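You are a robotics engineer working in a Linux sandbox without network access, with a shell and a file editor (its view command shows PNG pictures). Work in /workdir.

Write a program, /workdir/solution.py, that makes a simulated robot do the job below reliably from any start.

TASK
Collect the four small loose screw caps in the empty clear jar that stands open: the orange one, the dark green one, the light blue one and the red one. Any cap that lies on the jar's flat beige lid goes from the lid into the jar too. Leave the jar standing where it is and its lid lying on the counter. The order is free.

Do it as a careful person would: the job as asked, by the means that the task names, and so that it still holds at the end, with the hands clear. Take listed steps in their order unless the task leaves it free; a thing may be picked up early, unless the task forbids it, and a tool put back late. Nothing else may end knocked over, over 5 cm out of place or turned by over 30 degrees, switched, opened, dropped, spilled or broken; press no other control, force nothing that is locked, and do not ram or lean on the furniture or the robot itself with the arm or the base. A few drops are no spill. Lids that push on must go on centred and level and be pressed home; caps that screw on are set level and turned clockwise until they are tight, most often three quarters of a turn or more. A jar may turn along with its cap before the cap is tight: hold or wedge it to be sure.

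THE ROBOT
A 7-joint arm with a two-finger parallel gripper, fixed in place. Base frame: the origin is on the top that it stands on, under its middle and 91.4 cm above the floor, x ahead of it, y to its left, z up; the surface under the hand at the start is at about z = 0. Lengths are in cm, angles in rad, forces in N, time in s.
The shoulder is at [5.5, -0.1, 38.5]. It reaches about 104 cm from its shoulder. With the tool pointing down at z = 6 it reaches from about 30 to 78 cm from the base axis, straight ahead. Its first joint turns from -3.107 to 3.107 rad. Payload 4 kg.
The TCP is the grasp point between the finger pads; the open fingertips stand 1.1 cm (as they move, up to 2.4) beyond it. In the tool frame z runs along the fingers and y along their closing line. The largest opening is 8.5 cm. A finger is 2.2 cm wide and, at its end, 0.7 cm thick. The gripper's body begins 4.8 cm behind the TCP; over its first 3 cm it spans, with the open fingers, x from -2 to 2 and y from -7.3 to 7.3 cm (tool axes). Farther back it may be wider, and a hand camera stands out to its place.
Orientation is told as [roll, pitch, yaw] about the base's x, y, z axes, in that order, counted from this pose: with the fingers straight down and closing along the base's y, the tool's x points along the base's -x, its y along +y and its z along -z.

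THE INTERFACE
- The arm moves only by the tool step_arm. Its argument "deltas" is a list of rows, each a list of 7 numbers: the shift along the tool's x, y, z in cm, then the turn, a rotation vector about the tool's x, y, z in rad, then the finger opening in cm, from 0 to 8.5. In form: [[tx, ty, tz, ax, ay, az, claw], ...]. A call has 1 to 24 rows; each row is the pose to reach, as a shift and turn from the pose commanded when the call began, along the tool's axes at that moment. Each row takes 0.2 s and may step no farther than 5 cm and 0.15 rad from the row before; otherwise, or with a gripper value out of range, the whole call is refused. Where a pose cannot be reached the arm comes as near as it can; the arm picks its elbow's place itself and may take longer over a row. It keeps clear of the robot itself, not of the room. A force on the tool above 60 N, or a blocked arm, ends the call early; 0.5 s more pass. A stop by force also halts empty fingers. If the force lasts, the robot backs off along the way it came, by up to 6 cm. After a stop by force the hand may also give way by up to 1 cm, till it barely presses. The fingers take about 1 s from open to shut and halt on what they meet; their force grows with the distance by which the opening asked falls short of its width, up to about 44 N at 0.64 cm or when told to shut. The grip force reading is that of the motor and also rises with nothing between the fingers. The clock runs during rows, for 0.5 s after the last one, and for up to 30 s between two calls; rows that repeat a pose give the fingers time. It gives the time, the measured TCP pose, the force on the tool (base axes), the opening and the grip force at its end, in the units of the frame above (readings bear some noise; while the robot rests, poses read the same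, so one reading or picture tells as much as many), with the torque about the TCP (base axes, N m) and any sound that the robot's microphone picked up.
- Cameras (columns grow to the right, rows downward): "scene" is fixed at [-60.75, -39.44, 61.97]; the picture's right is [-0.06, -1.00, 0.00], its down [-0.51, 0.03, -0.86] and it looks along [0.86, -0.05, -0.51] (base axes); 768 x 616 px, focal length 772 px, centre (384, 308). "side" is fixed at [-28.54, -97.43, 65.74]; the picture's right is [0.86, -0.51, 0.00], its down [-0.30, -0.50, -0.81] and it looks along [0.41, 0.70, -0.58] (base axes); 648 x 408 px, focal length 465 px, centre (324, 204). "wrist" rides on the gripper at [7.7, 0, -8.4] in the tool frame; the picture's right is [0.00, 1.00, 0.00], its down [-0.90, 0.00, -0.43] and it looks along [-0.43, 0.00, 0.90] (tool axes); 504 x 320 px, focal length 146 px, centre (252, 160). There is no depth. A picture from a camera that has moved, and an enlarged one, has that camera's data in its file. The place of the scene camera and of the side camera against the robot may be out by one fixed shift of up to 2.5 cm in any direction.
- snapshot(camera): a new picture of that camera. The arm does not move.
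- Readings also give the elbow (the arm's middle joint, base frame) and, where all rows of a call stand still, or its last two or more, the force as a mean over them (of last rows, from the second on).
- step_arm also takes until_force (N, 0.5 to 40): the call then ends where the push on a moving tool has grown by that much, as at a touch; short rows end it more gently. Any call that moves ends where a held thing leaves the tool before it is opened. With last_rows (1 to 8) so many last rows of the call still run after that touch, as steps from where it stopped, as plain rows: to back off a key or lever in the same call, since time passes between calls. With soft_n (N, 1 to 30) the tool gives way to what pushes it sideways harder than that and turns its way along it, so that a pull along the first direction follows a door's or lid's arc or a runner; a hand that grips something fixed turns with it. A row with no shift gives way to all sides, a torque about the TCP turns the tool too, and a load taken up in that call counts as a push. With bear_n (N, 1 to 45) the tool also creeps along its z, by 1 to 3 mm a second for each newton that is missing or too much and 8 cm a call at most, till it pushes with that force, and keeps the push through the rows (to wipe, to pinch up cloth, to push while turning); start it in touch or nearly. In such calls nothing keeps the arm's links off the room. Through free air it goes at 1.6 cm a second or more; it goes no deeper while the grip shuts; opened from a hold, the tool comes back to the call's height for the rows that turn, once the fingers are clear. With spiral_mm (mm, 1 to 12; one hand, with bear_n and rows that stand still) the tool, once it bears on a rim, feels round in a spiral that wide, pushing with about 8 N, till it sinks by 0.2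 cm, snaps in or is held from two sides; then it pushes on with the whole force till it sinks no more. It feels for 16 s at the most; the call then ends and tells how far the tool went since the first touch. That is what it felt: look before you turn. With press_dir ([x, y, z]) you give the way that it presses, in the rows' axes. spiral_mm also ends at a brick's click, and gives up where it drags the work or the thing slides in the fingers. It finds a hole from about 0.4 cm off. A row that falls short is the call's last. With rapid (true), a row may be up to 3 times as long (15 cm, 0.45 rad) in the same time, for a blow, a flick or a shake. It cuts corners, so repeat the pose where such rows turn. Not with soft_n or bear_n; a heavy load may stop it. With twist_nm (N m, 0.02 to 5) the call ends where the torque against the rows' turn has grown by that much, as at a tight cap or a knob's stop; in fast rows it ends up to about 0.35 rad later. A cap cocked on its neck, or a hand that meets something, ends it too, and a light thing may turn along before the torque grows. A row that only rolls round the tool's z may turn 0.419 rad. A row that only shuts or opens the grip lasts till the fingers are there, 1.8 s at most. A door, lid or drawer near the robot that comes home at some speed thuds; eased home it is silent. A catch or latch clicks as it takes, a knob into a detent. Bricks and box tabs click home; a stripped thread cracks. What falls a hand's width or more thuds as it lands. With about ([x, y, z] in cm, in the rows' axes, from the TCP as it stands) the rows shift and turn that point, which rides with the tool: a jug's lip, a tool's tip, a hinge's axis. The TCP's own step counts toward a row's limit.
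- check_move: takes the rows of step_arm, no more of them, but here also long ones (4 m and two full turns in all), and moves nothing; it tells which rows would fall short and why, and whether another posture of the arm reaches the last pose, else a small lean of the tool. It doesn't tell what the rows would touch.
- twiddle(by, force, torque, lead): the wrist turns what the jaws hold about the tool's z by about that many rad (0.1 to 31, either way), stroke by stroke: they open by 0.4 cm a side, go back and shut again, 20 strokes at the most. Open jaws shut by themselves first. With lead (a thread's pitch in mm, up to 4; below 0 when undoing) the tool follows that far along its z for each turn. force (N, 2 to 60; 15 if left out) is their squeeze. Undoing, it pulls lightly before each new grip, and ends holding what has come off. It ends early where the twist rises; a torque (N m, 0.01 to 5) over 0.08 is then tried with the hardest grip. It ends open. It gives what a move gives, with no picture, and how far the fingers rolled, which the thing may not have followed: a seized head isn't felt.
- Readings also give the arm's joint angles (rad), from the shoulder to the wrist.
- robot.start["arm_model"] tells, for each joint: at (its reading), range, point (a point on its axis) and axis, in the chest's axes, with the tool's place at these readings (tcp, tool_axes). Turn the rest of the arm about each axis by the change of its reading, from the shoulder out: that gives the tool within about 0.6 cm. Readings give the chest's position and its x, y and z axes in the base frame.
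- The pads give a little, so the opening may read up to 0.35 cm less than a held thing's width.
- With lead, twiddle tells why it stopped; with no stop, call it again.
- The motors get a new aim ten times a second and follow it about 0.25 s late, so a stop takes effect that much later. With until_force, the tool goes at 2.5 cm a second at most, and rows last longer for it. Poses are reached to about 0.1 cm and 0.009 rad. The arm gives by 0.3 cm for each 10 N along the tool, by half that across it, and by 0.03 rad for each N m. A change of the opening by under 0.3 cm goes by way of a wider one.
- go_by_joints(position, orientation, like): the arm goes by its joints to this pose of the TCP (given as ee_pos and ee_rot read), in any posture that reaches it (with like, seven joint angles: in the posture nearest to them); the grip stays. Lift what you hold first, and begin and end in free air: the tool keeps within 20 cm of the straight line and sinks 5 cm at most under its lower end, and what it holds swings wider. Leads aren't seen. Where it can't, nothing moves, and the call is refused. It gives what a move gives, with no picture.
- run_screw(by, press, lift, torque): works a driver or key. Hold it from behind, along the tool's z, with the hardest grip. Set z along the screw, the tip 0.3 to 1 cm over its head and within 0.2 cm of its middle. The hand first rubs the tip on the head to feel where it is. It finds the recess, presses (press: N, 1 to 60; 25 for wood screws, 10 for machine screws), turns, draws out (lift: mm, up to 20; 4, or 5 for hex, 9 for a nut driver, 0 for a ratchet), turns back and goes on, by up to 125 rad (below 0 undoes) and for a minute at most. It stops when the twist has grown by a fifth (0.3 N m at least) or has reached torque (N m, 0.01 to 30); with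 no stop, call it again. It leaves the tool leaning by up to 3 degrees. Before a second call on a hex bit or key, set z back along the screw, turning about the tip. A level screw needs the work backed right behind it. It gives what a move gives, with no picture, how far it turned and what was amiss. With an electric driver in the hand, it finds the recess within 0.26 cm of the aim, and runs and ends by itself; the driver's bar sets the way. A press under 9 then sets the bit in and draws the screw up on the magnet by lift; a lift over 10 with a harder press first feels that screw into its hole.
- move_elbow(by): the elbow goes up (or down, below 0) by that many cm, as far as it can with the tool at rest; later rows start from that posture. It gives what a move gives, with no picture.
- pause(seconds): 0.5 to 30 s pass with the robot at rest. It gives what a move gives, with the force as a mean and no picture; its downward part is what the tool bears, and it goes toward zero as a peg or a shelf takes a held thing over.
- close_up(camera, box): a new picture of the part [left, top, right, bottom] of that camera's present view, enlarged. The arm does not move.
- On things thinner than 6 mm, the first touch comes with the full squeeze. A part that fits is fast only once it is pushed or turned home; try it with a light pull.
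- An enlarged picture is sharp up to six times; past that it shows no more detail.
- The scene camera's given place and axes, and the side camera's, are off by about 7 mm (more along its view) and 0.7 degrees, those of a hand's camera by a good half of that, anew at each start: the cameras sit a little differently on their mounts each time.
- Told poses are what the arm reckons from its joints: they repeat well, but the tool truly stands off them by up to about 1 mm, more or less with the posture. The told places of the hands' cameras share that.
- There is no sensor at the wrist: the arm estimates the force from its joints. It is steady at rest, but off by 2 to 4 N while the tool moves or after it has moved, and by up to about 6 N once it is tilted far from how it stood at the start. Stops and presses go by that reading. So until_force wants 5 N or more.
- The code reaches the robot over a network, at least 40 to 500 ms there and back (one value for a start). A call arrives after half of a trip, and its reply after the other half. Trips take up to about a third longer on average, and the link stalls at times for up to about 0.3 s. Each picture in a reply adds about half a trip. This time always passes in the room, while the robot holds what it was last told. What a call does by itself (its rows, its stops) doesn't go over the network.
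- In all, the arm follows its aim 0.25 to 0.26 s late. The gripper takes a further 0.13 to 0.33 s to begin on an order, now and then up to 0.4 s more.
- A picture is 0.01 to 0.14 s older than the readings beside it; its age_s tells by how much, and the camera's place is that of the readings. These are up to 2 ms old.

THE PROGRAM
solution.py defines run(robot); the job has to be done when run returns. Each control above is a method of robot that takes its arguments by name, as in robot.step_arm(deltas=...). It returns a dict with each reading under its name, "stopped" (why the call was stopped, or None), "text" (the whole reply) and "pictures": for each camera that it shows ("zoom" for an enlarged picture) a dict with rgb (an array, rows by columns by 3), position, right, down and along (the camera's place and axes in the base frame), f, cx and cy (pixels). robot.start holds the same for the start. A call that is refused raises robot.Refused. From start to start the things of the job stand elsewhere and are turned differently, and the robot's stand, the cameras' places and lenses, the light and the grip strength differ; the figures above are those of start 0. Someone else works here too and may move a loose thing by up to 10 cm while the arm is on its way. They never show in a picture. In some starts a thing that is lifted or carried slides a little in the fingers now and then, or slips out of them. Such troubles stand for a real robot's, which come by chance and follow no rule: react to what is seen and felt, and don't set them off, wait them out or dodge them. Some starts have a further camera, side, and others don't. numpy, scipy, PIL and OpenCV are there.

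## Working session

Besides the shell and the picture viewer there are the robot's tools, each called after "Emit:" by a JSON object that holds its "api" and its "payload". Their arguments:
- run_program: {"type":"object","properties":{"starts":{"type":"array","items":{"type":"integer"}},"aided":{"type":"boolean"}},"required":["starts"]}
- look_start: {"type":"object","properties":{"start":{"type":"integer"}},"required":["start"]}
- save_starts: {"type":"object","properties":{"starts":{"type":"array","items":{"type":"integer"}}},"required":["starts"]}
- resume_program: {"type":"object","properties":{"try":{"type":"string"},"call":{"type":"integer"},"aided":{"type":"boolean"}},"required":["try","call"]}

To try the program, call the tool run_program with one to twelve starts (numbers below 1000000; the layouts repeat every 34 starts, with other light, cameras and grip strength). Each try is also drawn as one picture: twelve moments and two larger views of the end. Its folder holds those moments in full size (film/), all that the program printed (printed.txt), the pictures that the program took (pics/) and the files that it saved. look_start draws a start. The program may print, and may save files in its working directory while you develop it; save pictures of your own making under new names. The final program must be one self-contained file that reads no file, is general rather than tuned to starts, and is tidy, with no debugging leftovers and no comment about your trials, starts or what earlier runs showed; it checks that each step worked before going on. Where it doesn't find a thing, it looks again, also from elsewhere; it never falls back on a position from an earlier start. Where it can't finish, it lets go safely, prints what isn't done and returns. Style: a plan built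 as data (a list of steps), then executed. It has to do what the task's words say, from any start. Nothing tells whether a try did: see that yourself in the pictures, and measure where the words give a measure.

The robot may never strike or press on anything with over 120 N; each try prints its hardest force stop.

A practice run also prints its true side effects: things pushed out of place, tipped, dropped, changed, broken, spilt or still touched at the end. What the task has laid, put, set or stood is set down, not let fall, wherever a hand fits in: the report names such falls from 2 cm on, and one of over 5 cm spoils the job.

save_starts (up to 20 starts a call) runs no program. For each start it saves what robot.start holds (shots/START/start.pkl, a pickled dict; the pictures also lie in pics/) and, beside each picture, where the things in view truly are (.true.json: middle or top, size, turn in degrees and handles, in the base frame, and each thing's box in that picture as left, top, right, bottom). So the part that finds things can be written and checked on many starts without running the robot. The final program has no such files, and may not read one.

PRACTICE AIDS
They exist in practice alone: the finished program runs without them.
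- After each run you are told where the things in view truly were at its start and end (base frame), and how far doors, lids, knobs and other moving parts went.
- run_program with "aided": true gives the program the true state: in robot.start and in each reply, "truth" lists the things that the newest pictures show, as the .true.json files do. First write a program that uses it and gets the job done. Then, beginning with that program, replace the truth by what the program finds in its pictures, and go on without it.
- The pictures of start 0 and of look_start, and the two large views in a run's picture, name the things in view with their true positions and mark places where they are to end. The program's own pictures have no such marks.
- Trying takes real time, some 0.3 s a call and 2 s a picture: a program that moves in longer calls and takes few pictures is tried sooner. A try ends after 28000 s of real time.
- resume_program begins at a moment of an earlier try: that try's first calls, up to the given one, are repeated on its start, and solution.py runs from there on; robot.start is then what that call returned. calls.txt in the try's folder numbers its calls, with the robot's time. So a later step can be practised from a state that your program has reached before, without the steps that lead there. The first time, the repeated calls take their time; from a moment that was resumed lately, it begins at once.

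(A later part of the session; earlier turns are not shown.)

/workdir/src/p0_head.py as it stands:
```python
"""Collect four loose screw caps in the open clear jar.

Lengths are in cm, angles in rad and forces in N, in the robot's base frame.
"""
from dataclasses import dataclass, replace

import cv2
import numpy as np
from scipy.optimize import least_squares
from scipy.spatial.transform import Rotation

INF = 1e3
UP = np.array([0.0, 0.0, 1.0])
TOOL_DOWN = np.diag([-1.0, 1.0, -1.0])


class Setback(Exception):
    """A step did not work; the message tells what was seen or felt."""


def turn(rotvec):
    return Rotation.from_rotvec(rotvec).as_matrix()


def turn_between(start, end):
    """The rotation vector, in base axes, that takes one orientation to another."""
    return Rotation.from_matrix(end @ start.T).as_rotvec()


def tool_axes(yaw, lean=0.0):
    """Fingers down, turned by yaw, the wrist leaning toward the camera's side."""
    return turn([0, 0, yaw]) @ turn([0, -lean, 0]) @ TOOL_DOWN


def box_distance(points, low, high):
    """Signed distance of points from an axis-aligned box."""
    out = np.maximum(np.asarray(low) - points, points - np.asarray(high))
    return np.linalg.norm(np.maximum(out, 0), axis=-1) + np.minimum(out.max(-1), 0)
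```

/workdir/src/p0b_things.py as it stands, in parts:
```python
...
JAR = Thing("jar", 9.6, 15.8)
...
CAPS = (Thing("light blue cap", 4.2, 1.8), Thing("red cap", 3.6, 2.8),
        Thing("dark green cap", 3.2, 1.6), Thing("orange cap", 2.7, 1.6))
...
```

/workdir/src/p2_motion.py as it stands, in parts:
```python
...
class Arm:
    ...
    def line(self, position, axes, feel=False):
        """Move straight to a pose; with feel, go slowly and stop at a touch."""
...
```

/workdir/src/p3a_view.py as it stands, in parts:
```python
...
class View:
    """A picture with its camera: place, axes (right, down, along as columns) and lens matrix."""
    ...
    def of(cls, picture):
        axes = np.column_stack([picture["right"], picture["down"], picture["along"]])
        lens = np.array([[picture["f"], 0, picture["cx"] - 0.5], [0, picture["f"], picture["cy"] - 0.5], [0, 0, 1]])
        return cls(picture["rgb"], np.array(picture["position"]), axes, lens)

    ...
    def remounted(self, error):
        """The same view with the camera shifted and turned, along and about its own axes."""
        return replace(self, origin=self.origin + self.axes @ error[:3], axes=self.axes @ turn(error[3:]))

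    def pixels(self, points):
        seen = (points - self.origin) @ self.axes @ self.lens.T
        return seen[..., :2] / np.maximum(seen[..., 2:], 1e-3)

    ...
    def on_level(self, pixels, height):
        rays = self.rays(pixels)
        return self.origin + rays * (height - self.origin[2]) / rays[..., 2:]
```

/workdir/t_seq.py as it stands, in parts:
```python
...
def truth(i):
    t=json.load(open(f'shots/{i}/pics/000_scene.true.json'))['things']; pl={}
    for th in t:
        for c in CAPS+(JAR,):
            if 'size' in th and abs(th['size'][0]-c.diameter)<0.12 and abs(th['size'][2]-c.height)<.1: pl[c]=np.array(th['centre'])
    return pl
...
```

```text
odd {'name': 'kettle', 'centre': [33.0, -31.4, 11.4], 'size': [21.9, 15.6, 19.6], 'yaw': -90.0, 'tilt': 0, 'foot_top_z': [1.6, 21.2], 'handles': [[33.0, -40.7, 12.9]]}
odd {'name': 'lid', 'centre': [41.5, -50.0, 15.4], 'size': [7.7, 7.6, 1.5], 'yaw': -90.0, 'tilt': 0, 'foot_top_z': [14.7, 16.2]}

start 16: the program ran to its end; ended at 135 s after 80 calls; force stops 0; side effects: none; picture: runs/009_start16/film.png
truly, at the start (base frame, cm): orange bottle cap middle [3.0, -32.0, 2.3], turned -90.0 degrees; clear jar middle [1.0, -47.0, 7.9], turned -90.0 degrees; lid middle [3.0, -28.2, 2.3], turned -90.0 degrees; lid middle [-6.0, -37.0, 0.9], turned -90.0 degrees; lid middle [0.0, -59.0, 1.4], turned -90.0 degrees; kettle lid middle [33.0, -23.6, 21.5], turned to -0.0 degrees (shut 0.0, open 82.0); lid middle [41.5, -45.0, 15.4], turned -90.0 degrees; kettle middle [33.0, -26.4, 11.4], turned -90.0 degrees; jar of rice middle [41.5, -45.0, 7.9], turned -90.0 degrees; kettle switch middle [23.3, -28.8, 3.8], turned to 0.0 degrees (shut 0.0, open 14.0); kettle base plug middle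 [48.8, -14.0, 21.6], turned -90.0 degrees; oil bottle middle [44.9, -55.9, 10.9], turned 43.0 degrees; kettle base middle [33.0, -23.2, 1.2], turned -90.0 degrees; kitchen scale middle [23.0, -52.0, 0.9], turned -90.0 degrees; kettle base cord middle [46.4, -14.6, 6.8]; kitchen scale tare button middle [14.4, -57.5, 1.9], slid to -0.0 (shut 0.0, open 0.2)
truly, at the end (base frame, cm): orange bottle cap middle [1.2, -47.4, 7.4], turned -93.0 degrees; clear jar middle [1.0, -47.0, 7.9], turned -90.0 degrees; lid middle [1.0, -47.1, 5.8], turned -90.0 degrees; lid middle [0.6, -46.9, 1.3], turned -89.0 degrees; lid middle [1.0, -47.1, 3.6], turned -93.0 degrees; lid middle [3.0, -30.0, 0.7], turned -90.0 degrees; kettle lid middle [33.0, -23.6, 21.5], turned to -0.0 degrees (shut 0.0, open 82.0); kettle switch middle [23.3, -28.8, 3.8], turned to 0.0 degrees (shut 0.0, open 14.0); kitchen scale tare button middle [14.4, -57.5, 1.9], slid to -0.0 (shut 0.0, open 0.2); kitchen scale middle [23.0, -52.0, 0.9], turned -90.0 degrees; kettle middle [33.0, -26.4, 11.4], turned -90.0 degrees; lid middle [41.5, -45.0, 15.4], turned -90.0 degrees
truly, parts that move: kettle lid turns from 0 (shut) to 82 (open) degrees: -0 at the start, -0 to -0 on the way, -0 at the end; kettle switch turns from 0 (shut) to 14 (open) degrees: 0 at the start, 0 to 0 on the way, 0 at the end; kitchen scale tare button slides from 0 (shut) to 2 (open) mm: -0 at the start, -0 to -0 on the way, -0 at the end; toaster browning dial turns from 0 (shut) to 250 (open) degrees: 100 at the start, 100 to 100 on the way, 100 at the end
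7.0, -72.0, 0.6], 'size': [17.0, 19.0, 1.2], 'yaw': -90.0, 'tilt': 0, 'foot_top_z': [0.0, 1.2]}
odd {'name': 'kettle', 'centre': [33.0, -26.4, 11.4], 'size': [21.9, 15.6, 19.6], 'yaw': -90.0, 'tilt': 0, 'foot_top_z': [1.6, 21.2], 'handles': [[33.0, -35.7, 12.9]]}
odd {'name': 'lid', 'centre': [41.5, -45.0, 15.4], 'size': [7.7, 7.6, 1.5], 'yaw': -90.0, 'tilt': 0, 'foot_top_z': [14.7, 16.2]}
odd {'name': 'jar of rice', 'centre': [41.5, -45.0, 7.9], 'size': [9.0, 9.0, 15.8], 'yaw': -90.0, 'tilt': 0, 'foot_top_z': [0.0, 15.8]}
carry 126.1 [0.96, -47.01, 22.17] F [1.5, 0.0, -0.3] open 2.62 31.1 el [28.98, -33.29, 49.91] None []
   slid [ 0.03  0.   -0.04] 0
open 130.1 [0.97, -47.06, 18.49] F [0.7, 0.4, 1.9] open 3.84 0.1 el [29.51, -33.8, 47.3] None []
odd {'name': 'kitchen scale', 'centre': [23.0, -52.0, 0.9], 'size': [17.0, 22.0, 1.8], 'yaw': -90.0, 'tilt': 0, 'foot_top_z': [0.0, 1.8]}
odd {'name': 'kettle', 'centre': [33.0, -26.4, 11.4], 'size': [21.9, 15.6, 19.6], 'yaw': -90.0, 'tilt': 0, 'foot_top_z': [1.6, 21.2], 'handles': [[33.0, -35.7, 12.9]]}
odd {'name': 'lid', 'centre': [41.5, -45.0, 15.4], 'size': [7.7, 7.6, 1.5], 'yaw': -90.0, 'tilt': 0, 'foot_top_z': [14.7, 16.2]}
odd {'name': 'jar of rice', 'centre': [41.5, -45.0, 7.9], 'size': [9.0, 9.0, 15.8], 'yaw': -90.0, 'tilt': 0, 'foot_top_z': [0.0, 15.8]}
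odd {'name': 'bread board', 'centre': [17.0, -72.0, 0.6], 'size': [17.0, 19.0, 1.2], 'yaw': -90.0, 'tilt': 0, 'foot_top_z': [0.0, 1.2]}
odd {'name': 'kettle base', 'centre': [33.0, -23.2, 1.2], 'size': [17.9, 17.9, 2.3], 'yaw': -90.0, 'tilt': 0, 'foot_top_z': [0.0, 2.3]}
   in jar [ 0.2 -0.4 -0.5] 0
odd {'name': 'kitchen scale', 'centre': [23.0, -52.0, 0.9], 'size': [17.0, 22.0, 1.8], 'yaw': -90.0, 'tilt': 0, 'foot_top_z': [0.0, 1.8]}
odd {'name': 'kettle', 'centre': [33.0, -26.4, 11.4], 'size': [21.9, 15.6, 19.6], 'yaw': -90.0, 'tilt': 0, 'foot_top_z': [1.6, 21.2], 'handles': [[33.0, -35.7, 12.9]]}
odd {'name': 'lid', 'centre': [41.5, -45.0, 15.4], 'size': [7.7, 7.6, 1.5], 'yaw': -90.0, 'tilt': 0, 'foot_top_z': [14.7, 16.2]}
odd {'name': 'kitchen scale', 'centre': [23.0, -52.0, 0.9], 'size': [17.0, 22.0, 1.8], 'yaw': -90.0, 'tilt': 0, 'foot_top_z': [0.0, 1.8]}
odd {'name': 'kettle', 'centre': [33.0, -26.4, 11.4], 'size': [21.9, 15.6, 19.6], 'yaw': -90.0, 'tilt': 0, 'foot_top_z': [1.6, 21.2], 'handles': [[33.0, -35.7, 12.9]]}
odd {'name': 'lid', 'centre': [41.5, -45.0, 15.4], 'size': [7.7, 7.6, 1.5], 'yaw': -90.0, 'tilt': 0, 'foot_top_z': [14.7, 16.2]}

start 39: the program ran to its end; ended at 134 s after 76 calls; force stops 0; side effects: none; picture: runs/009_start39/film.png
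truly, at the start (base frame, cm): orange bottle cap middle [3.0, -32.0, 2.3], turned -90.0 degrees; clear jar middle [1.0, -47.0, 7.9], turned -90.0 degrees; lid middle [3.0, -28.2, 2.3], turned -90.0 degrees; lid middle [-6.0, -37.0, 0.9], turned -90.0 degrees; lid middle [0.0, -59.0, 1.4], turned -90.0 degrees; kettle lid middle [33.0, -23.6, 21.5], turned to -0.0 degrees (shut 0.0, open 82.0); kettle middle [33.0, -26.4, 11.4], turned -90.0 degrees; kettle switch middle [23.3, -28.8, 3.8], turned to 0.0 degrees (shut 0.0, open 14.0); lid middle [41.5, -45.0, 15.4], turned -90.0 degrees; lid middle [3.0, -30.0, 0.8], turned -90.0 degrees; kettle base plug middle [48.8, -14.0, 21.6], turned -90.0 degrees; jar of rice middle [41.5, -45.0, 7.9], turned -90.0 degrees; kettle base middle [33.0, -23.2, 1.2], turned -90.0 degrees; kitchen scale middle [23.0, -52.0, 0.9], turned -90.0 degrees; kitchen scale tare button middle [14.4, -57.5, 1.9], slid to -0.0 (shut 0.0, open 0.2); oil bottle middle [43.8, -54.8, 10.9], turned 92.0 degrees
truly, at the end (base frame, cm): orange bottle cap middle [1.1, -46.9, 7.4], turned -92.0 degrees; clear jar middle [1.0, -47.0, 7.9], turned -90.0 degrees; lid middle [0.9, -47.1, 5.8], turned -86.0 degrees; lid middle [0.8, -47.4, 1.3], turned -89.0 degrees; lid middle [1.0, -46.8, 3.6], turned -96.0 degrees; lid middle [3.0, -30.0, 0.7], turned -90.0 degrees; kettle lid middle [33.0, -23.6, 21.5], turned to -0.0 degrees (shut 0.0, open 82.0); kettle switch middle [23.3, -28.8, 3.8], turned to 0.0 degrees (shut 0.0, open 14.0); kitchen scale tare button middle [14.4, -57.5, 1.9], slid to -0.0 (shut 0.0, open 0.2); kitchen scale middle [23.0, -52.0, 0.9], turned -90.0 degrees; kettle middle [33.0, -26.4, 11.4], turned -90.0 degrees
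truly, parts that move: kettle lid turns from 0 (shut) to 82 (open) degrees: -0 at the start, -0 to -0 on the way, -0 at the end; kettle switch turns from 0 (shut) to 14 (open) degrees: 0 at the start, 0 to 0 on the way, 0 at the end; kitchen scale tare button slides from 0 (shut) to 2 (open) mm: -0 at the start, -0 to -0 on the way, -0 at the end; toaster browning dial turns from 0 (shut) to 250 (open) degrees: 100 at the start, 100 to 100 on the way, 100 at the end; plate drawer slides from 0 (shut) to 450 (open) mm: 0 at the start, 0 to 0 on the way, 0 at the end
 22.32] F [-1.4, 3.6, -0.4] open 2.63 27.8 el [-11.59, -13.61, 74.2] None []
odd {'name': 'kitchen scale', 'centre': [23.0, -52.0, 0.9], 'size': [17.0, 22.0, 1.8], 'yaw': -90.0, 'tilt': 0, 'foot_top_z': [0.0, 1.8]}
odd {'name': 'bread board', 'centre': [17.0, -72.0, 0.6], 'size': [17.0, 19.0, 1.2], 'yaw': -90.0, 'tilt': 0, 'foot_top_z': [0.0, 1.2]}
odd {'name': 'kettle', 'centre': [33.0, -26.4, 11.4], 'size': [21.9, 15.6, 19.6], 'yaw': -90.0, 'tilt': 0, 'foot_top_z': [1.6, 21.2], 'handles': [[33.0, -35.7, 12.9]]}
odd {'name': 'lid', 'centre': [41.5, -45.0, 15.4], 'size': [7.7, 7.6, 1.5], 'yaw': -90.0, 'tilt': 0, 'foot_top_z': [14.7, 16.2]}
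odd {'name': 'jar of rice', 'centre': [41.5, -45.0, 7.9], 'size': [9.0, 9.0, 15.8], 'yaw': -90.0, 'tilt': 0, 'foot_top_z': [0.0, 15.8]}
carry 125.6 [1.07, -47.09, 22.2] F [0.5, 2.2, -1.5] open 2.63 28.1 el [-13.42, -23.29, 67.69] None []
   slid [-0.06  0.05 -0.04] 0
open 129.5 [1.02, -46.94, 18.54] F [-0.5, 3.9, 0.7] open 3.84 0.1 el [-13.81, -24.8, 66.21] None []
odd {'name': 'kitchen scale', 'centre': [23.0, -52.0, 0.9], 'size': [17.0, 22.0, 1.8], 'yaw': -90.0, 'tilt': 0, 'foot_top_z': [0.0, 1.8]}
odd {'name': 'kettle', 'centre': [33.0, -26.4, 11.4], 'size': [21.9, 15.6, 19.6], 'yaw': -90.0, 'tilt': 0, 'foot_top_z': [1.6, 21.2], 'handles': [[33.0, -35.7, 12.9]]}
odd {'name': 'lid', 'centre': [41.5, -45.0, 15.4], 'size': [7.7, 7.6, 1.5], 'yaw': -90.0, 'tilt': 0, 'foot_top_z': [14.7, 16.2]}
odd {'name': 'jar of rice', 'centre': [41.5, -45.0, 7.9], 'size': [9.0, 9.0, 15.8], 'yaw': -90.0, 'tilt': 0, 'foot_top_z': [0.0, 15.8]}
odd {'name': 'bread board', 'centre': [17.0, -72.0, 0.6], 'size': [17.0, 19.0, 1.2], 'yaw': -90.0, 'tilt': 0, 'foot_top_z': [0.0, 1.2]}
odd {'name': 'kettle base', 'centre': [33.0, -23.2, 1.2], 'size': [17.9, 17.9, 2.3], 'yaw': -90.0, 'tilt': 0, 'foot_top_z': [0.0, 2.3]}
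   in jar [ 0.1  0.1 -0.5] 0
odd {'name': 'kitchen scale', 'centre': [23.0, -52.0, 0.9], 'size': [17.0, 22.0, 1.8], 'yaw': -90.0, 'tilt': 0, 'foot_top_z': [0.0, 1.8]}
odd {'name': 'kettle', 'centre': [33.0, -26.4, 11.4], 'size': [21.9, 15.6, 19.6], 'yaw': -90.0, 'tilt': 0, 'foot_top_z': [1.6, 21.2], 'handles': [[33.0, -35.7, 12.9]]}
odd {'name': 'kitchen scale', 'centre': [23.0, -52.0, 0.9], 'size': [17.0, 22.0, 1.8], 'yaw': -90.0, 'tilt': 0, 'foot_top_z': [0.0, 1.8]}
odd {'name': 'kettle', 'centre': [33.0, -26.4, 11.4], 'size': [21.9, 15.6, 19.6], 'yaw': -90.0, 'tilt': 0, 'foot_top_z': [1.6, 21.2], 'handles': [[33.0, -35.7, 12.9]]}
```

```bash
cd /workdir; grep -H -E "MOVED|SETBACK" runs/009_*/printed.txt | grep -v "MOVED check" | cut -c1-200 | head -20; echo; grep -h slid runs/009_*/printed.txt | awk '{gsub(/[\[\]]/," "); if ($2*$2+$3*$3+$4*$4>0.06 || $5>3) print}' | head
cat > data.py <<'EOF'
import pickle,glob,cv2,numpy as np
def load(pattern='runs/009_*'):
    out={}
    for f in sorted(glob.glob(pattern+'/log.pkl')):
        L=pickle.load(open(f,'rb'))
        for e in L:
            e['run']=f.split('/')[1]
        out[f.split('/')[1]]=L
    return out
def pic(e):
    p=dict(e['pic']); p['rgb']=cv2.imdecode(np.frombuffer(p.pop('png'),np.uint8),1)[...,::-1].copy(); return p
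def sheet(ims,cols,name,scale=1):
    ims=[cv2.resize(i[...,::-1].copy() if i.ndim==3 else cv2.cvtColor(i,cv2.COLOR_GRAY2BGR),None,fx=scale,fy=scale,interpolation=cv2.INTER_AREA) for i in ims]
    while len(ims)%cols: ims.append(np.zeros_like(ims[0]))
    cv2.imwrite(name,np.vstack([np.hstack(ims[r:r+cols]) for r in range(0,len(ims),cols)]))
EOF
python3 -c "
from data import *
D=load()
print([e['tag'] for e in D['009_start3']])
sheet([pic([e for e in L if e['tag']=='survey'][i%3])['rgb'] for i,L in enumerate(D.values())],3,'view/a.png')
"
```

```text
   slid  0.12 0.13 0.53  0
['scene', 'survey', 'survey', 'survey', 'hover light blue cap', 'near light blue cap', 'grip light blue cap', 'carry light blue cap', 'check light blue cap', 'hover red cap', 'near red cap', 'grip red cap', 'carry red cap', 'check red cap', 'hover dark green cap', 'near dark green cap', 'grip dark green cap', 'carry dark green cap', 'check dark green cap', 'hover orange cap', 'near orange cap', 'grip orange cap', 'carry orange cap', 'check orange cap', 'end', 'scene end']
```

View /workdir/view/a.png

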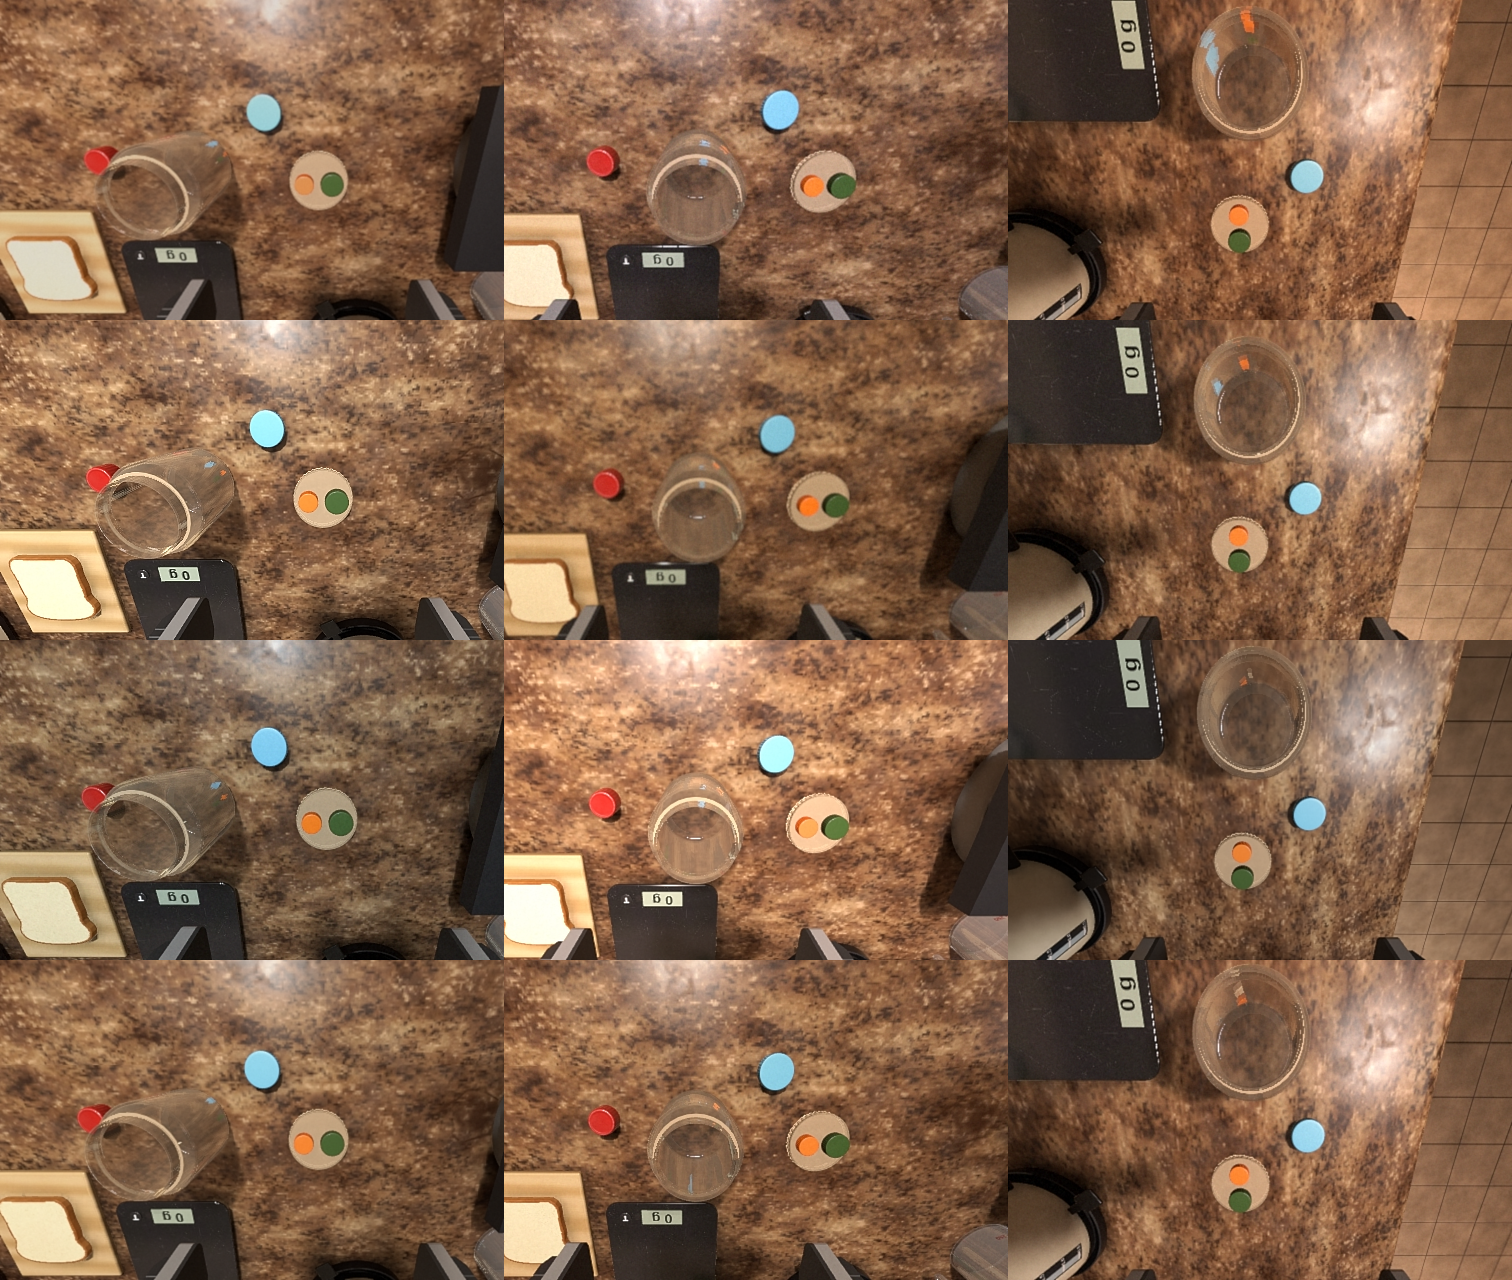

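```bash
cd /workdir; python3 -c "
from data import *
D=load(); R=list(D.values())
g=lambda L,t:pic([e for e in L if e['tag']==t][0])['rgb']
C=['light blue cap','red cap','dark green cap','orange cap']
ims=[]
for i,c in enumerate(C): ims+=[g(R[i],'carry '+c),g(R[i+4],'check '+c),g(R[i+8],'check '+c)]
sheet(ims,3,'view/a.png')
"; grep -B3 "0.53\]" runs/009_*/printed.txt | grep -v odd | cut -c1-200
```

```text
runs/009_start39/printed.txt-carry 74.2 [0.91, -47.04, 22.32] F [-1.4, 1.2, -0.7] open 3.47 28.0 el [-15.49, -23.39, 66.1] None []
runs/009_start39/printed.txt:   slid [0.12 0.13 0.53] 0
```

View /workdir/view/a.png

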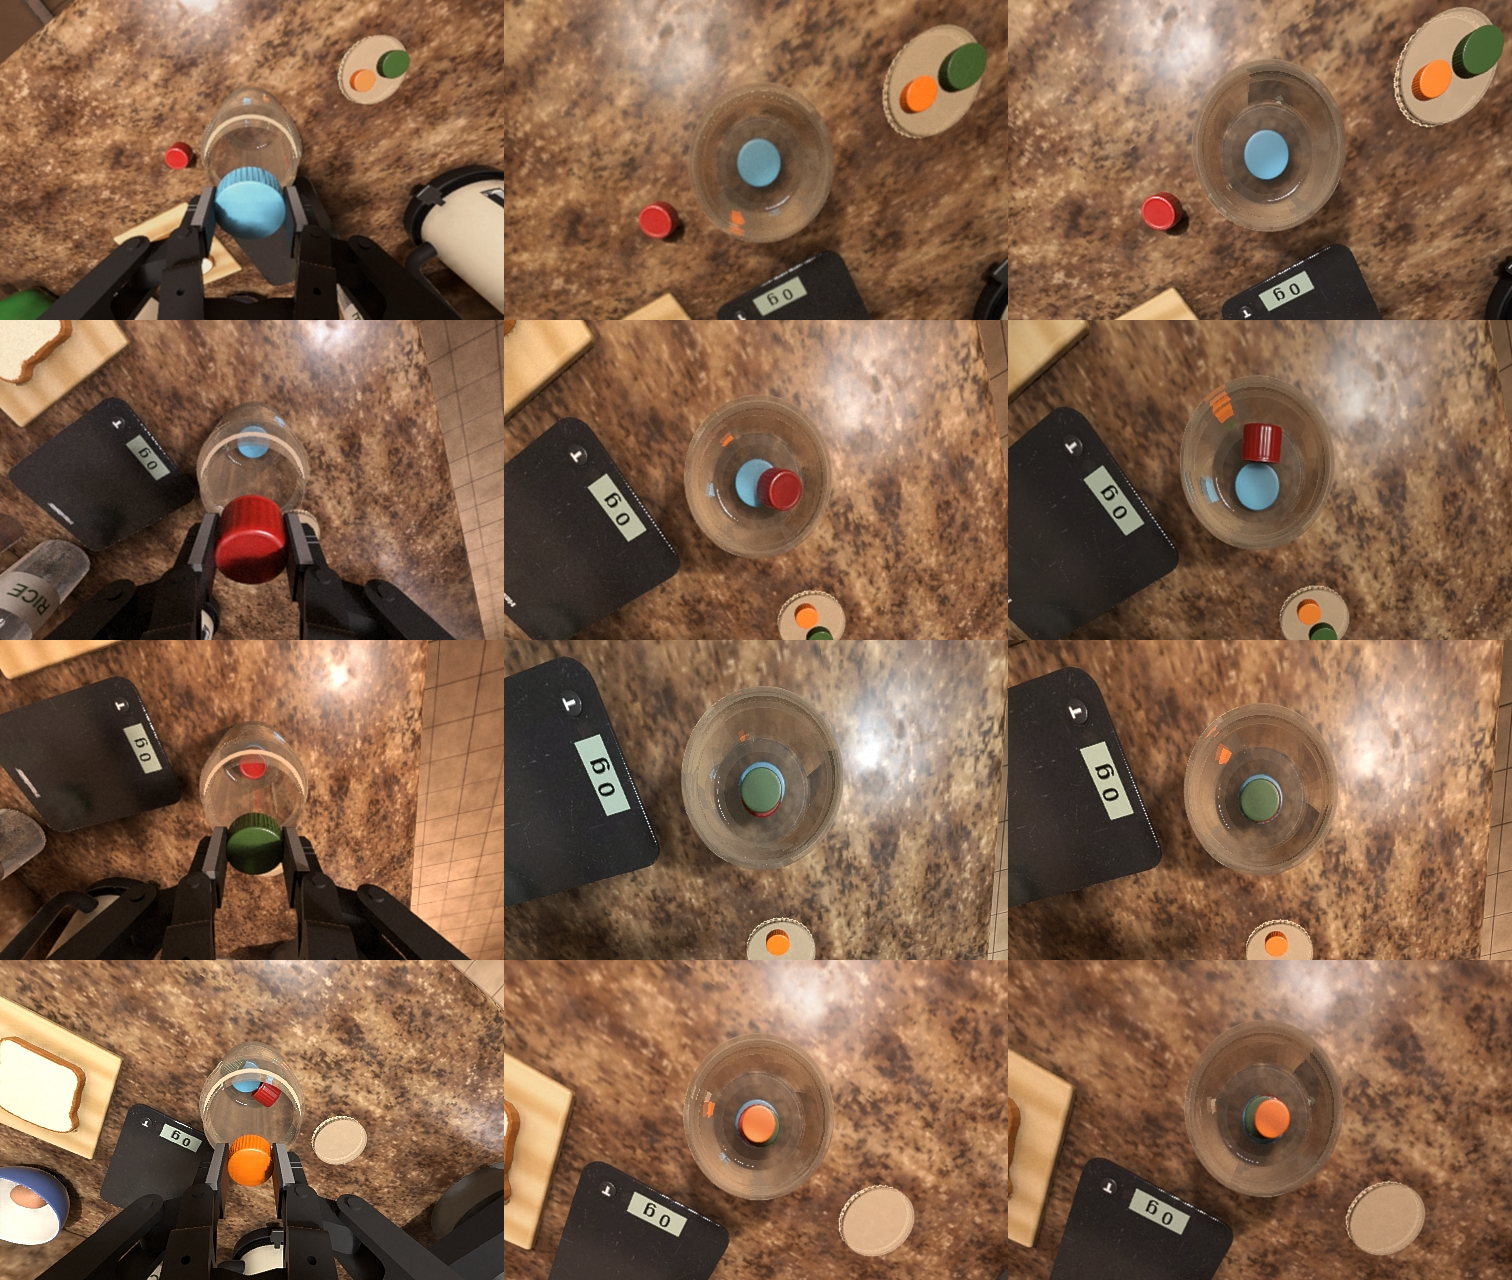

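```bash
cd /workdir; cat >> src/p3a_view.py <<'EOF'

    def sample(self, image, points):
        """The values of an image of this view at a grid of points in the room; 0 outside of it."""
        return cv2.remap(image, self.pixels(points).astype(np.float32), None, cv2.INTER_LINEAR)

    @property
    def lightness(self):
        return np.log(self.rgb.mean(-1, dtype=np.float32) + 10)


def level_grid(centre, reach, pitch, height):
    """A square grid of points on a level."""
    steps = np.arange(-reach, reach + pitch / 2, pitch)
    x, y = np.meshgrid(centre[0] + steps, centre[1] + steps)
    return np.dstack([x, y, np.full_like(x, height)])


def counter_matches(first, second, centre):
    """Pixels of two views that show the same specks of the counter."""
    reach, pitch = 25.0, 0.125
    grid = level_grid(centre, reach, pitch, 0.0)
    maps, shared = [], True
    for view in first, second:
        plan = view.sample(view.lightness, grid)
        specks = cv2.GaussianBlur(plan, None, 1) - cv2.GaussianBlur(plan, None, 6)
        maps.append(np.clip(128 + 300 * specks, 0, 255).astype(np.uint8))
        shared &= cv2.erode(plan, np.ones((31, 31))) > 0
    start = cv2.goodFeaturesToTrack(maps[0], 300, 0.01, 10, mask=shared.astype(np.uint8))
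    if start is None:
        return np.zeros((2, 0, 2))
    end, found, _ = cv2.calcOpticalFlowPyrLK(maps[0], maps[1], start, None, maxLevel=2)
    back = cv2.calcOpticalFlowPyrLK(maps[1], maps[0], end, None, maxLevel=2)[0]
    good = (found > 0) & (np.linalg.norm(back - start, axis=-1) < 0.5)
    return [view.pixels(grid[0, 0] + pitch * np.insert(spots[good], 2, 0, axis=1))
            for view, spots in ((first, start), (second, end))]


def mount_error(views, centre):
    """How the wrist camera sits off its told place: the error that makes the views agree on the counter."""
    pairs = [(pair, counter_matches(*pair, centre)) for pair in combinations(views, 2)]
    usual = np.array([0.4] * 3 + [0.007] * 3)

    def misfit(error, tolerance):
        gaps = [np.subtract(*(view.remounted(error).on_level(spots, 0.0) for view, spots in zip(*match))).ravel()
                for match in pairs]
        return np.concatenate(gaps + [tolerance * error / usual])

    error = np.zeros(6)
    for tolerance in 0.3, 0.1, 0.04:
        error = least_squares(misfit, error, args=(tolerance,), loss="cauchy", f_scale=tolerance, x_scale=usual).x
    return error
EOF
sed -i 's/^from dataclasses import dataclass, replace/from dataclasses import dataclass, replace\nfrom itertools import combinations/' src/p0_head.py
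cat > parts.py <<'EOF'
import glob
exec(''.join(open(f).read() for f in sorted(glob.glob('/workdir/src/p0_*.py'))+sorted(f for f in glob.glob('/workdir/src/p*.py') if 'p0_' not in f)))
from data import *
np.set_printoptions(precision=2,suppress=True,linewidth=200)
def calib(L):
    S=[e for e in L if e['tag']=='survey'][:3]
    c=np.mean([e['tcp'] for e in S],0)
    return mount_error([View.of(pic(e)) for e in S],c)
EOF
cat > t_cal.py <<'EOF'
from parts import *
import time
D=load()
def blue(v,truth):
    rgb=v.rgb.astype(float); m=((rgb[...,2]>rgb[...,0]*1.1)&(rgb[...,2]>70)).astype(np.uint8)
    n,lab,st,cen=cv2.connectedComponentsWithStats(m); k=1+np.argmax(st[1:,4])
    return v.on_level(cen[k],0.9)[:2]-truth[:2]
for r,L in D.items():
    t=time.time(); err=calib(L); dt=time.time()-t
    a=[];b=[]
    for e in L:
        if e['tag'] in('survey','hover light blue cap','near light blue cap'):
            v=View.of(pic(e)); T=np.array(e['truth']['light blue cap']['centre'])
            a.append(np.linalg.norm(blue(v,T))); b.append(np.linalg.norm(blue(v.remounted(err),T)))
    print(r,err[:3],np.degrees(err[3:]),'raw',np.array(a),'cal',np.array(b),'%.1fs'%dt)
EOF
python3 t_cal.py
```

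```text
009_start11 [ 0.05  0.25 -1.03] [-0.07  0.39 -0.01] raw [0.38 0.53 0.66 0.13 0.13] cal [0.24 0.22 0.24 0.26 0.25] 0.2s
009_start12 [ 0.12 -0.17  0.93] [ 0.19 -0.07  0.04] raw [0.25 0.42 0.34 0.03 0.29] cal [0.04 0.25 0.25 0.12 0.07] 0.1s
009_start13 [-0.27  0.08  0.31] [ 0.25  0.25 -0.02] raw [0.22 0.14 0.25 0.05 0.08] cal [0.28 0.08 0.13 0.17 0.26] 0.1s
009_start14 [ 0.05  0.36 -0.24] [ 0.01 -0.47  0.3 ] raw [0.19 0.34 0.46 0.14 0.25] cal [0.27 0.05 0.11 0.22 0.24] 0.1s
009_start16 [-0.32 -0.04 -1.19] [-0.26 -0.08  0.35] raw [0.57 0.38 0.16 0.52 0.36] cal [0.21 0.15 0.08 0.27 0.24] 0.1s
009_start3 [ 0.01  0.16 -0.58] [ 0.15  0.03 -0.24] raw [0.28 0.28 0.27 0.22 0.07] cal [0.1  0.19 0.13 0.2  0.17] 0.1s
009_start39 [-0.22  0.23  1.12] [ 0.06 -0.27  0.01] raw [0.64 1.11 0.67 0.64 0.49] cal [0.03 0.27 0.22 0.1  0.13] 0.1s
009_start4 [-0.15  0.04 -0.17] [0.01 0.23 0.08] raw [0.29 0.29 0.32 0.24 0.13] cal [0.26 0.27 0.27 0.24 0.15] 0.1s
009_start5 [-0.4   0.18 -0.22] [-0.2  -0.18 -0.09] raw [0.55 0.67 0.73 0.5  0.41] cal [0.18 0.16 0.22 0.08 0.12] 0.2s
009_start6 [0.01 0.23 0.03] [0.21 0.25 0.2 ] raw [0.54 0.4  0.18 0.42 0.39] cal [0.31 0.17 0.23 0.25 0.27] 0.1s
009_start7 [-0.09  0.24 -0.01] [ 0.36  0.26 -0.13] raw [0.21 0.07 0.06 0.09 0.09] cal [0.18 0.06 0.05 0.12 0.16] 0.1s
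009_start8 [-0.33 -0.18  0.47] [-0.13  0.08  0.06] raw [0.14 0.5  0.46 0.27 0.39] cal [0.17 0.09 0.11 0.13 0.19] 0.1s
```

```bash
cd /workdir; cat >> parts.py <<'EOF'
import json,pickle
NAMES=[c.name for c in CAPS]
def start_items(cams=('scene',),ids=range(40)):
    for i in ids:
        s=pickle.load(open(f'/workdir/shots/{i}/start.pkl','rb'))
        for cam in cams:
            tr={}
            for th in json.load(open(f'/workdir/shots/{i}/pics/000_{cam}.true.json'))['things']:
                for c in CAPS+(JAR,):
                    if 'size' in th and abs(th['size'][0]-c.diameter)<0.12 and abs(th['size'][2]-c.height)<.1: tr[c.name]=th
            yield i,cam,View.of(s['pictures'][cam]),tr
def wrist_items(pattern='runs/009_*',tags=None):
    for r,L in load(pattern).items():
        err=calib(L)
        for e in L:
            if e['tag'].startswith('scene') or (tags and e['tag'].split()[0] not in tags): continue
            yield r,e,View.of(pic(e)).remounted(err),e['truth']
def sil(v,c,centre,shrink=0):
    a=np.linspace(0,2*np.pi,32,endpoint=False); r=c.diameter/2-shrink
    P=np.vstack([np.c_[r*np.cos(a),r*np.sin(a),np.full(32,s*(c.height/2-shrink))] for s in(-1,1)])+centre
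    m=np.zeros(v.rgb.shape[:2],np.uint8); px=v.pixels(P)
    if np.abs(px).max()>5000: return m>0
    cv2.fillConvexPoly(m,cv2.convexHull((px*16).astype(np.int32)),1,shift=4); return m>0
EOF
cat > t_col.py <<'EOF'
from parts import *
import matplotlib; matplotlib.use('Agg')
import matplotlib.pyplot as plt
fig,ax=plt.subplots(1,2,figsize=(16,8))
cols=['c','r','g','orange']
meds=[]
def feats(v,tr,boxes=False):
    c=np.array(tr['jar']['centre']); g=level_grid(c,18,1.0,0.0); s=v.sample(v.rgb,g).reshape(-1,3); s=s[s.sum(1)>0]
    med=np.median(s,0); meds.append(med)
    x=np.log((cv2.GaussianBlur(v.rgb.astype(np.float32),None,0.8)+4)/(med+4))
    return np.dstack([x[...,0]-x[...,1],x[...,2]-x[...,1],x.mean(-1)])
rng=np.random.default_rng(0)
def add(F,m,col,n):
    p=F[m]
    if len(p)==0: return
    p=p[rng.integers(0,len(p),n)]
    ax[0].plot(p[:,0],p[:,1],'.',color=col,ms=1.5,zorder=1 if col=='k' else 2); ax[1].plot(p[:,0],p[:,2],'.',color=col,ms=1.5,zorder=1 if col=='k' else 2)
for r,e,v,tr in wrist_items(tags=('survey','hover','near')):
    if e['tag']=='survey' and abs(e['axes'][0,0])<.5: continue
    F=feats(v,tr); bg=np.ones(F.shape[:2],bool)
    for c,col in zip(CAPS,cols):
        T=np.array(tr[c.name]['centre']); bg&=~sil(v,c,T,-0.6)
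        if e['tag']=='survey' and c is not CAPS[1] or e['tag'].endswith(c.name): add(F,sil(v,c,T,0.25),col,80)
    g=v.on_level(np.dstack(np.meshgrid(np.arange(504),np.arange(320))),0); bg&=(g[...,0]<7)&(g[...,0]>-22)&(g[...,1]<-20)&(np.arange(320)[:,None]<200)&~sil(v,JAR,np.array(tr['jar']['centre']),-.3)
    add(F,bg,'k',300)
print(np.percentile(meds,[0,10,50,90,100],axis=0))
for a in ax: a.grid()
plt.tight_layout(); plt.savefig('view/a.png',dpi=80)
EOF
python3 t_col.py
```

```text
Traceback (most recent call last):
  File "/workdir/t_col.py", line 2, in <module>
    import matplotlib; matplotlib.use('Agg')
    ^^^^^^^^^^^^^^^^^
ModuleNotFoundError: No module named 'matplotlib'
```

View /workdir/view/a.png

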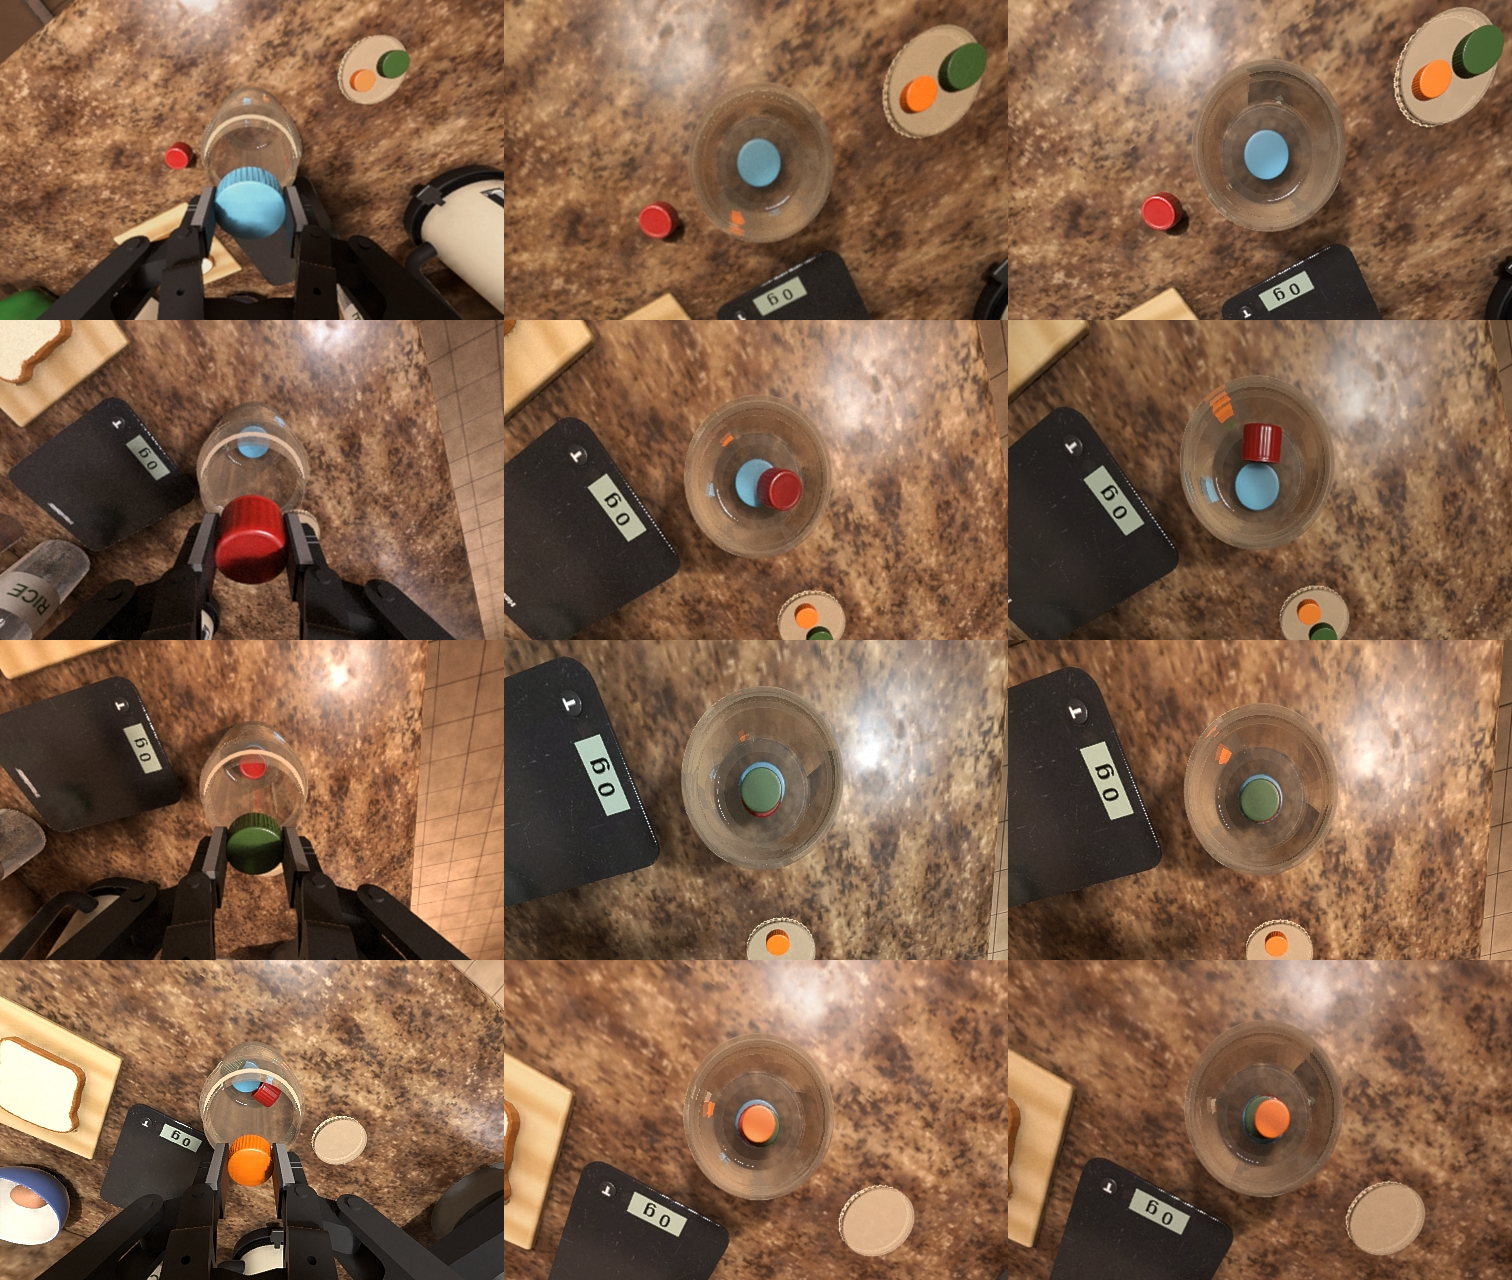

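```bash
cd /workdir; python3 - <<'EOF'
s=open('t_col.py').read()
s=s.replace("""import matplotlib; matplotlib.use('Agg')
import matplotlib.pyplot as plt
fig,ax=plt.subplots(1,2,figsize=(16,8))
cols=['c','r','g','orange']""","""cols=[(255,200,0),(0,0,255),(0,160,0),(0,150,255)]
PL=[np.full((560,600,3),255,np.uint8) for _ in range(2)]
def xy(a,b,k): return (int((a+1.2)*190),int(560-(b+(2 if k==0 else 2))*(180 if k==0 else 170)))
for k,im in enumerate(PL):
    for t in np.arange(-2,2.1,.5):
        cv2.line(im,xy(t,-3,k),xy(t,3,k),(220,)*3); cv2.line(im,xy(-3,t,k),xy(3,t,k),(220,)*3)
        cv2.putText(im,str(t),xy(t,-1.95,k),0,.4,(0,0,0)); cv2.putText(im,str(t),xy(-1.18,t,k),0,.4,(0,0,0))
PTS=[]""")
s=s.replace("""    ax[0].plot(p[:,0],p[:,1],'.',color=col,ms=1.5,zorder=1 if col=='k' else 2); ax[1].plot(p[:,0],p[:,2],'.',color=col,ms=1.5,zorder=1 if col=='k' else 2)""","""    PTS.append((col=='k',p,(0,0,0) if col=='k' else col))""")
s=s.replace("""for a in ax: a.grid()
plt.tight_layout(); plt.savefig('view/a.png',dpi=80)""","""for _,p,col in sorted(PTS,key=lambda t:not t[0]):
    for q in p:
        cv2.circle(PL[0],xy(q[0],q[1],0),0,col); cv2.circle(PL[1],xy(q[0],q[2],1),0,col)
cv2.imwrite('view/b.png',np.hstack(PL))""")
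open('t_col.py','w').write(s)
EOF
python3 t_col.py
```

```text
[[ 85.   59.   41. ]
 [100.   69.9  48.9]
 [124.   90.   63. ]
 [151.1 108.1  78. ]
 [179.  128.   92. ]]
```

View /workdir/view/b.png

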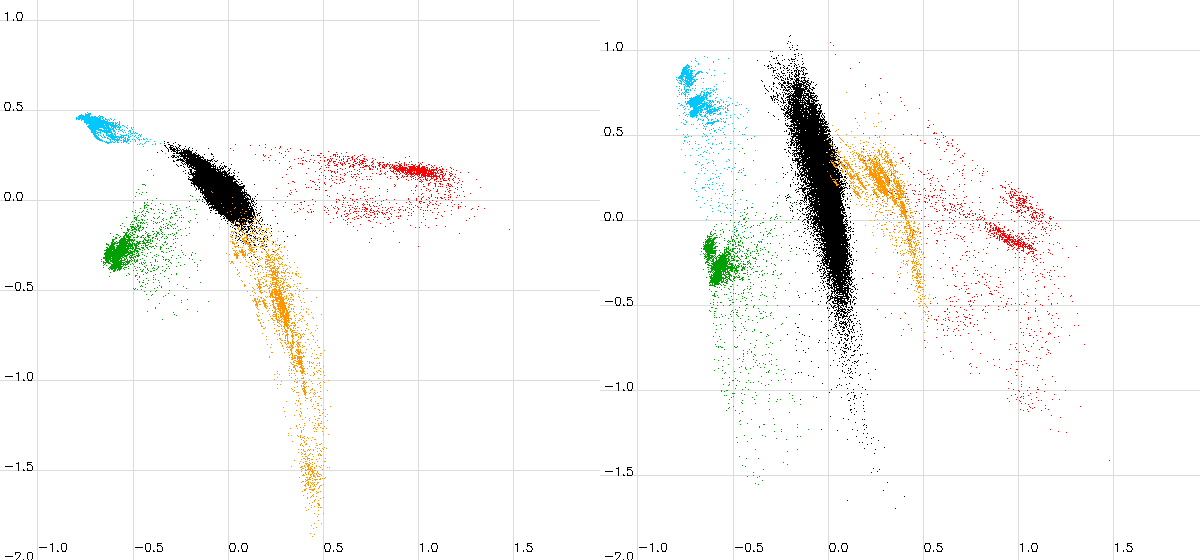

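```bash
cd /workdir; cat > t_band.py <<'EOF'
from parts import *
rs=np.arange(3.4,5.0,.02); zs=np.arange(16.2,12.5,-.02)
acc={}
for r,e,v,tr in wrist_items(tags=('survey','carry','hover')):
    J=np.array(tr['jar']['centre']); to=v.origin[:2]-J[:2]; a0=np.arctan2(to[1],to[0]); L=v.lightness
    px=v.pixels(np.r_[J[:2],14.2])
    if not(40<px[0]<460 and 30<px[1]<260): continue
    key=e['tag'].split()[0]+'%d'%round(np.degrees(np.arctan2(np.linalg.norm(to),v.origin[2]-14.2))/15)
    for lo,hi,nm in((0,.4,'c'),(.9,1.2,'s')):
        for a in np.r_[np.linspace(lo,hi,8),-np.linspace(lo,hi,8)]+a0:
            R,Z=np.meshgrid(rs,zs); P=np.dstack([J[0]+R*np.cos(a),J[1]+R*np.sin(a),Z])
            acc.setdefault(key+nm,[]).append(v.sample(L,P))
ims=[]
for k in sorted(acc):
    m=np.median(acc[k],0); m=np.clip((m-np.median(m))*300+90,0,255).astype(np.uint8); m=cv2.cvtColor(cv2.resize(m,None,fx=2,fy=2),cv2.COLOR_GRAY2RGB)
    for z in(13,14,15,16): cv2.line(m,(0,int((16.2-z)*100)),(160,int((16.2-z)*100)),(255,0,0))
    for r in(3.5,4,4.5): cv2.line(m,(int((r-3.4)*100),0),(int((r-3.4)*100),400),(255,0,0))
    cv2.putText(m,k+' %d'%(len(acc[k])//16),(2,14),0,.45,(255,255,0)); ims.append(m)
sheet(ims,7,'view/b.png')
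EOF
python3 t_band.py
```

```text
(no output)
```

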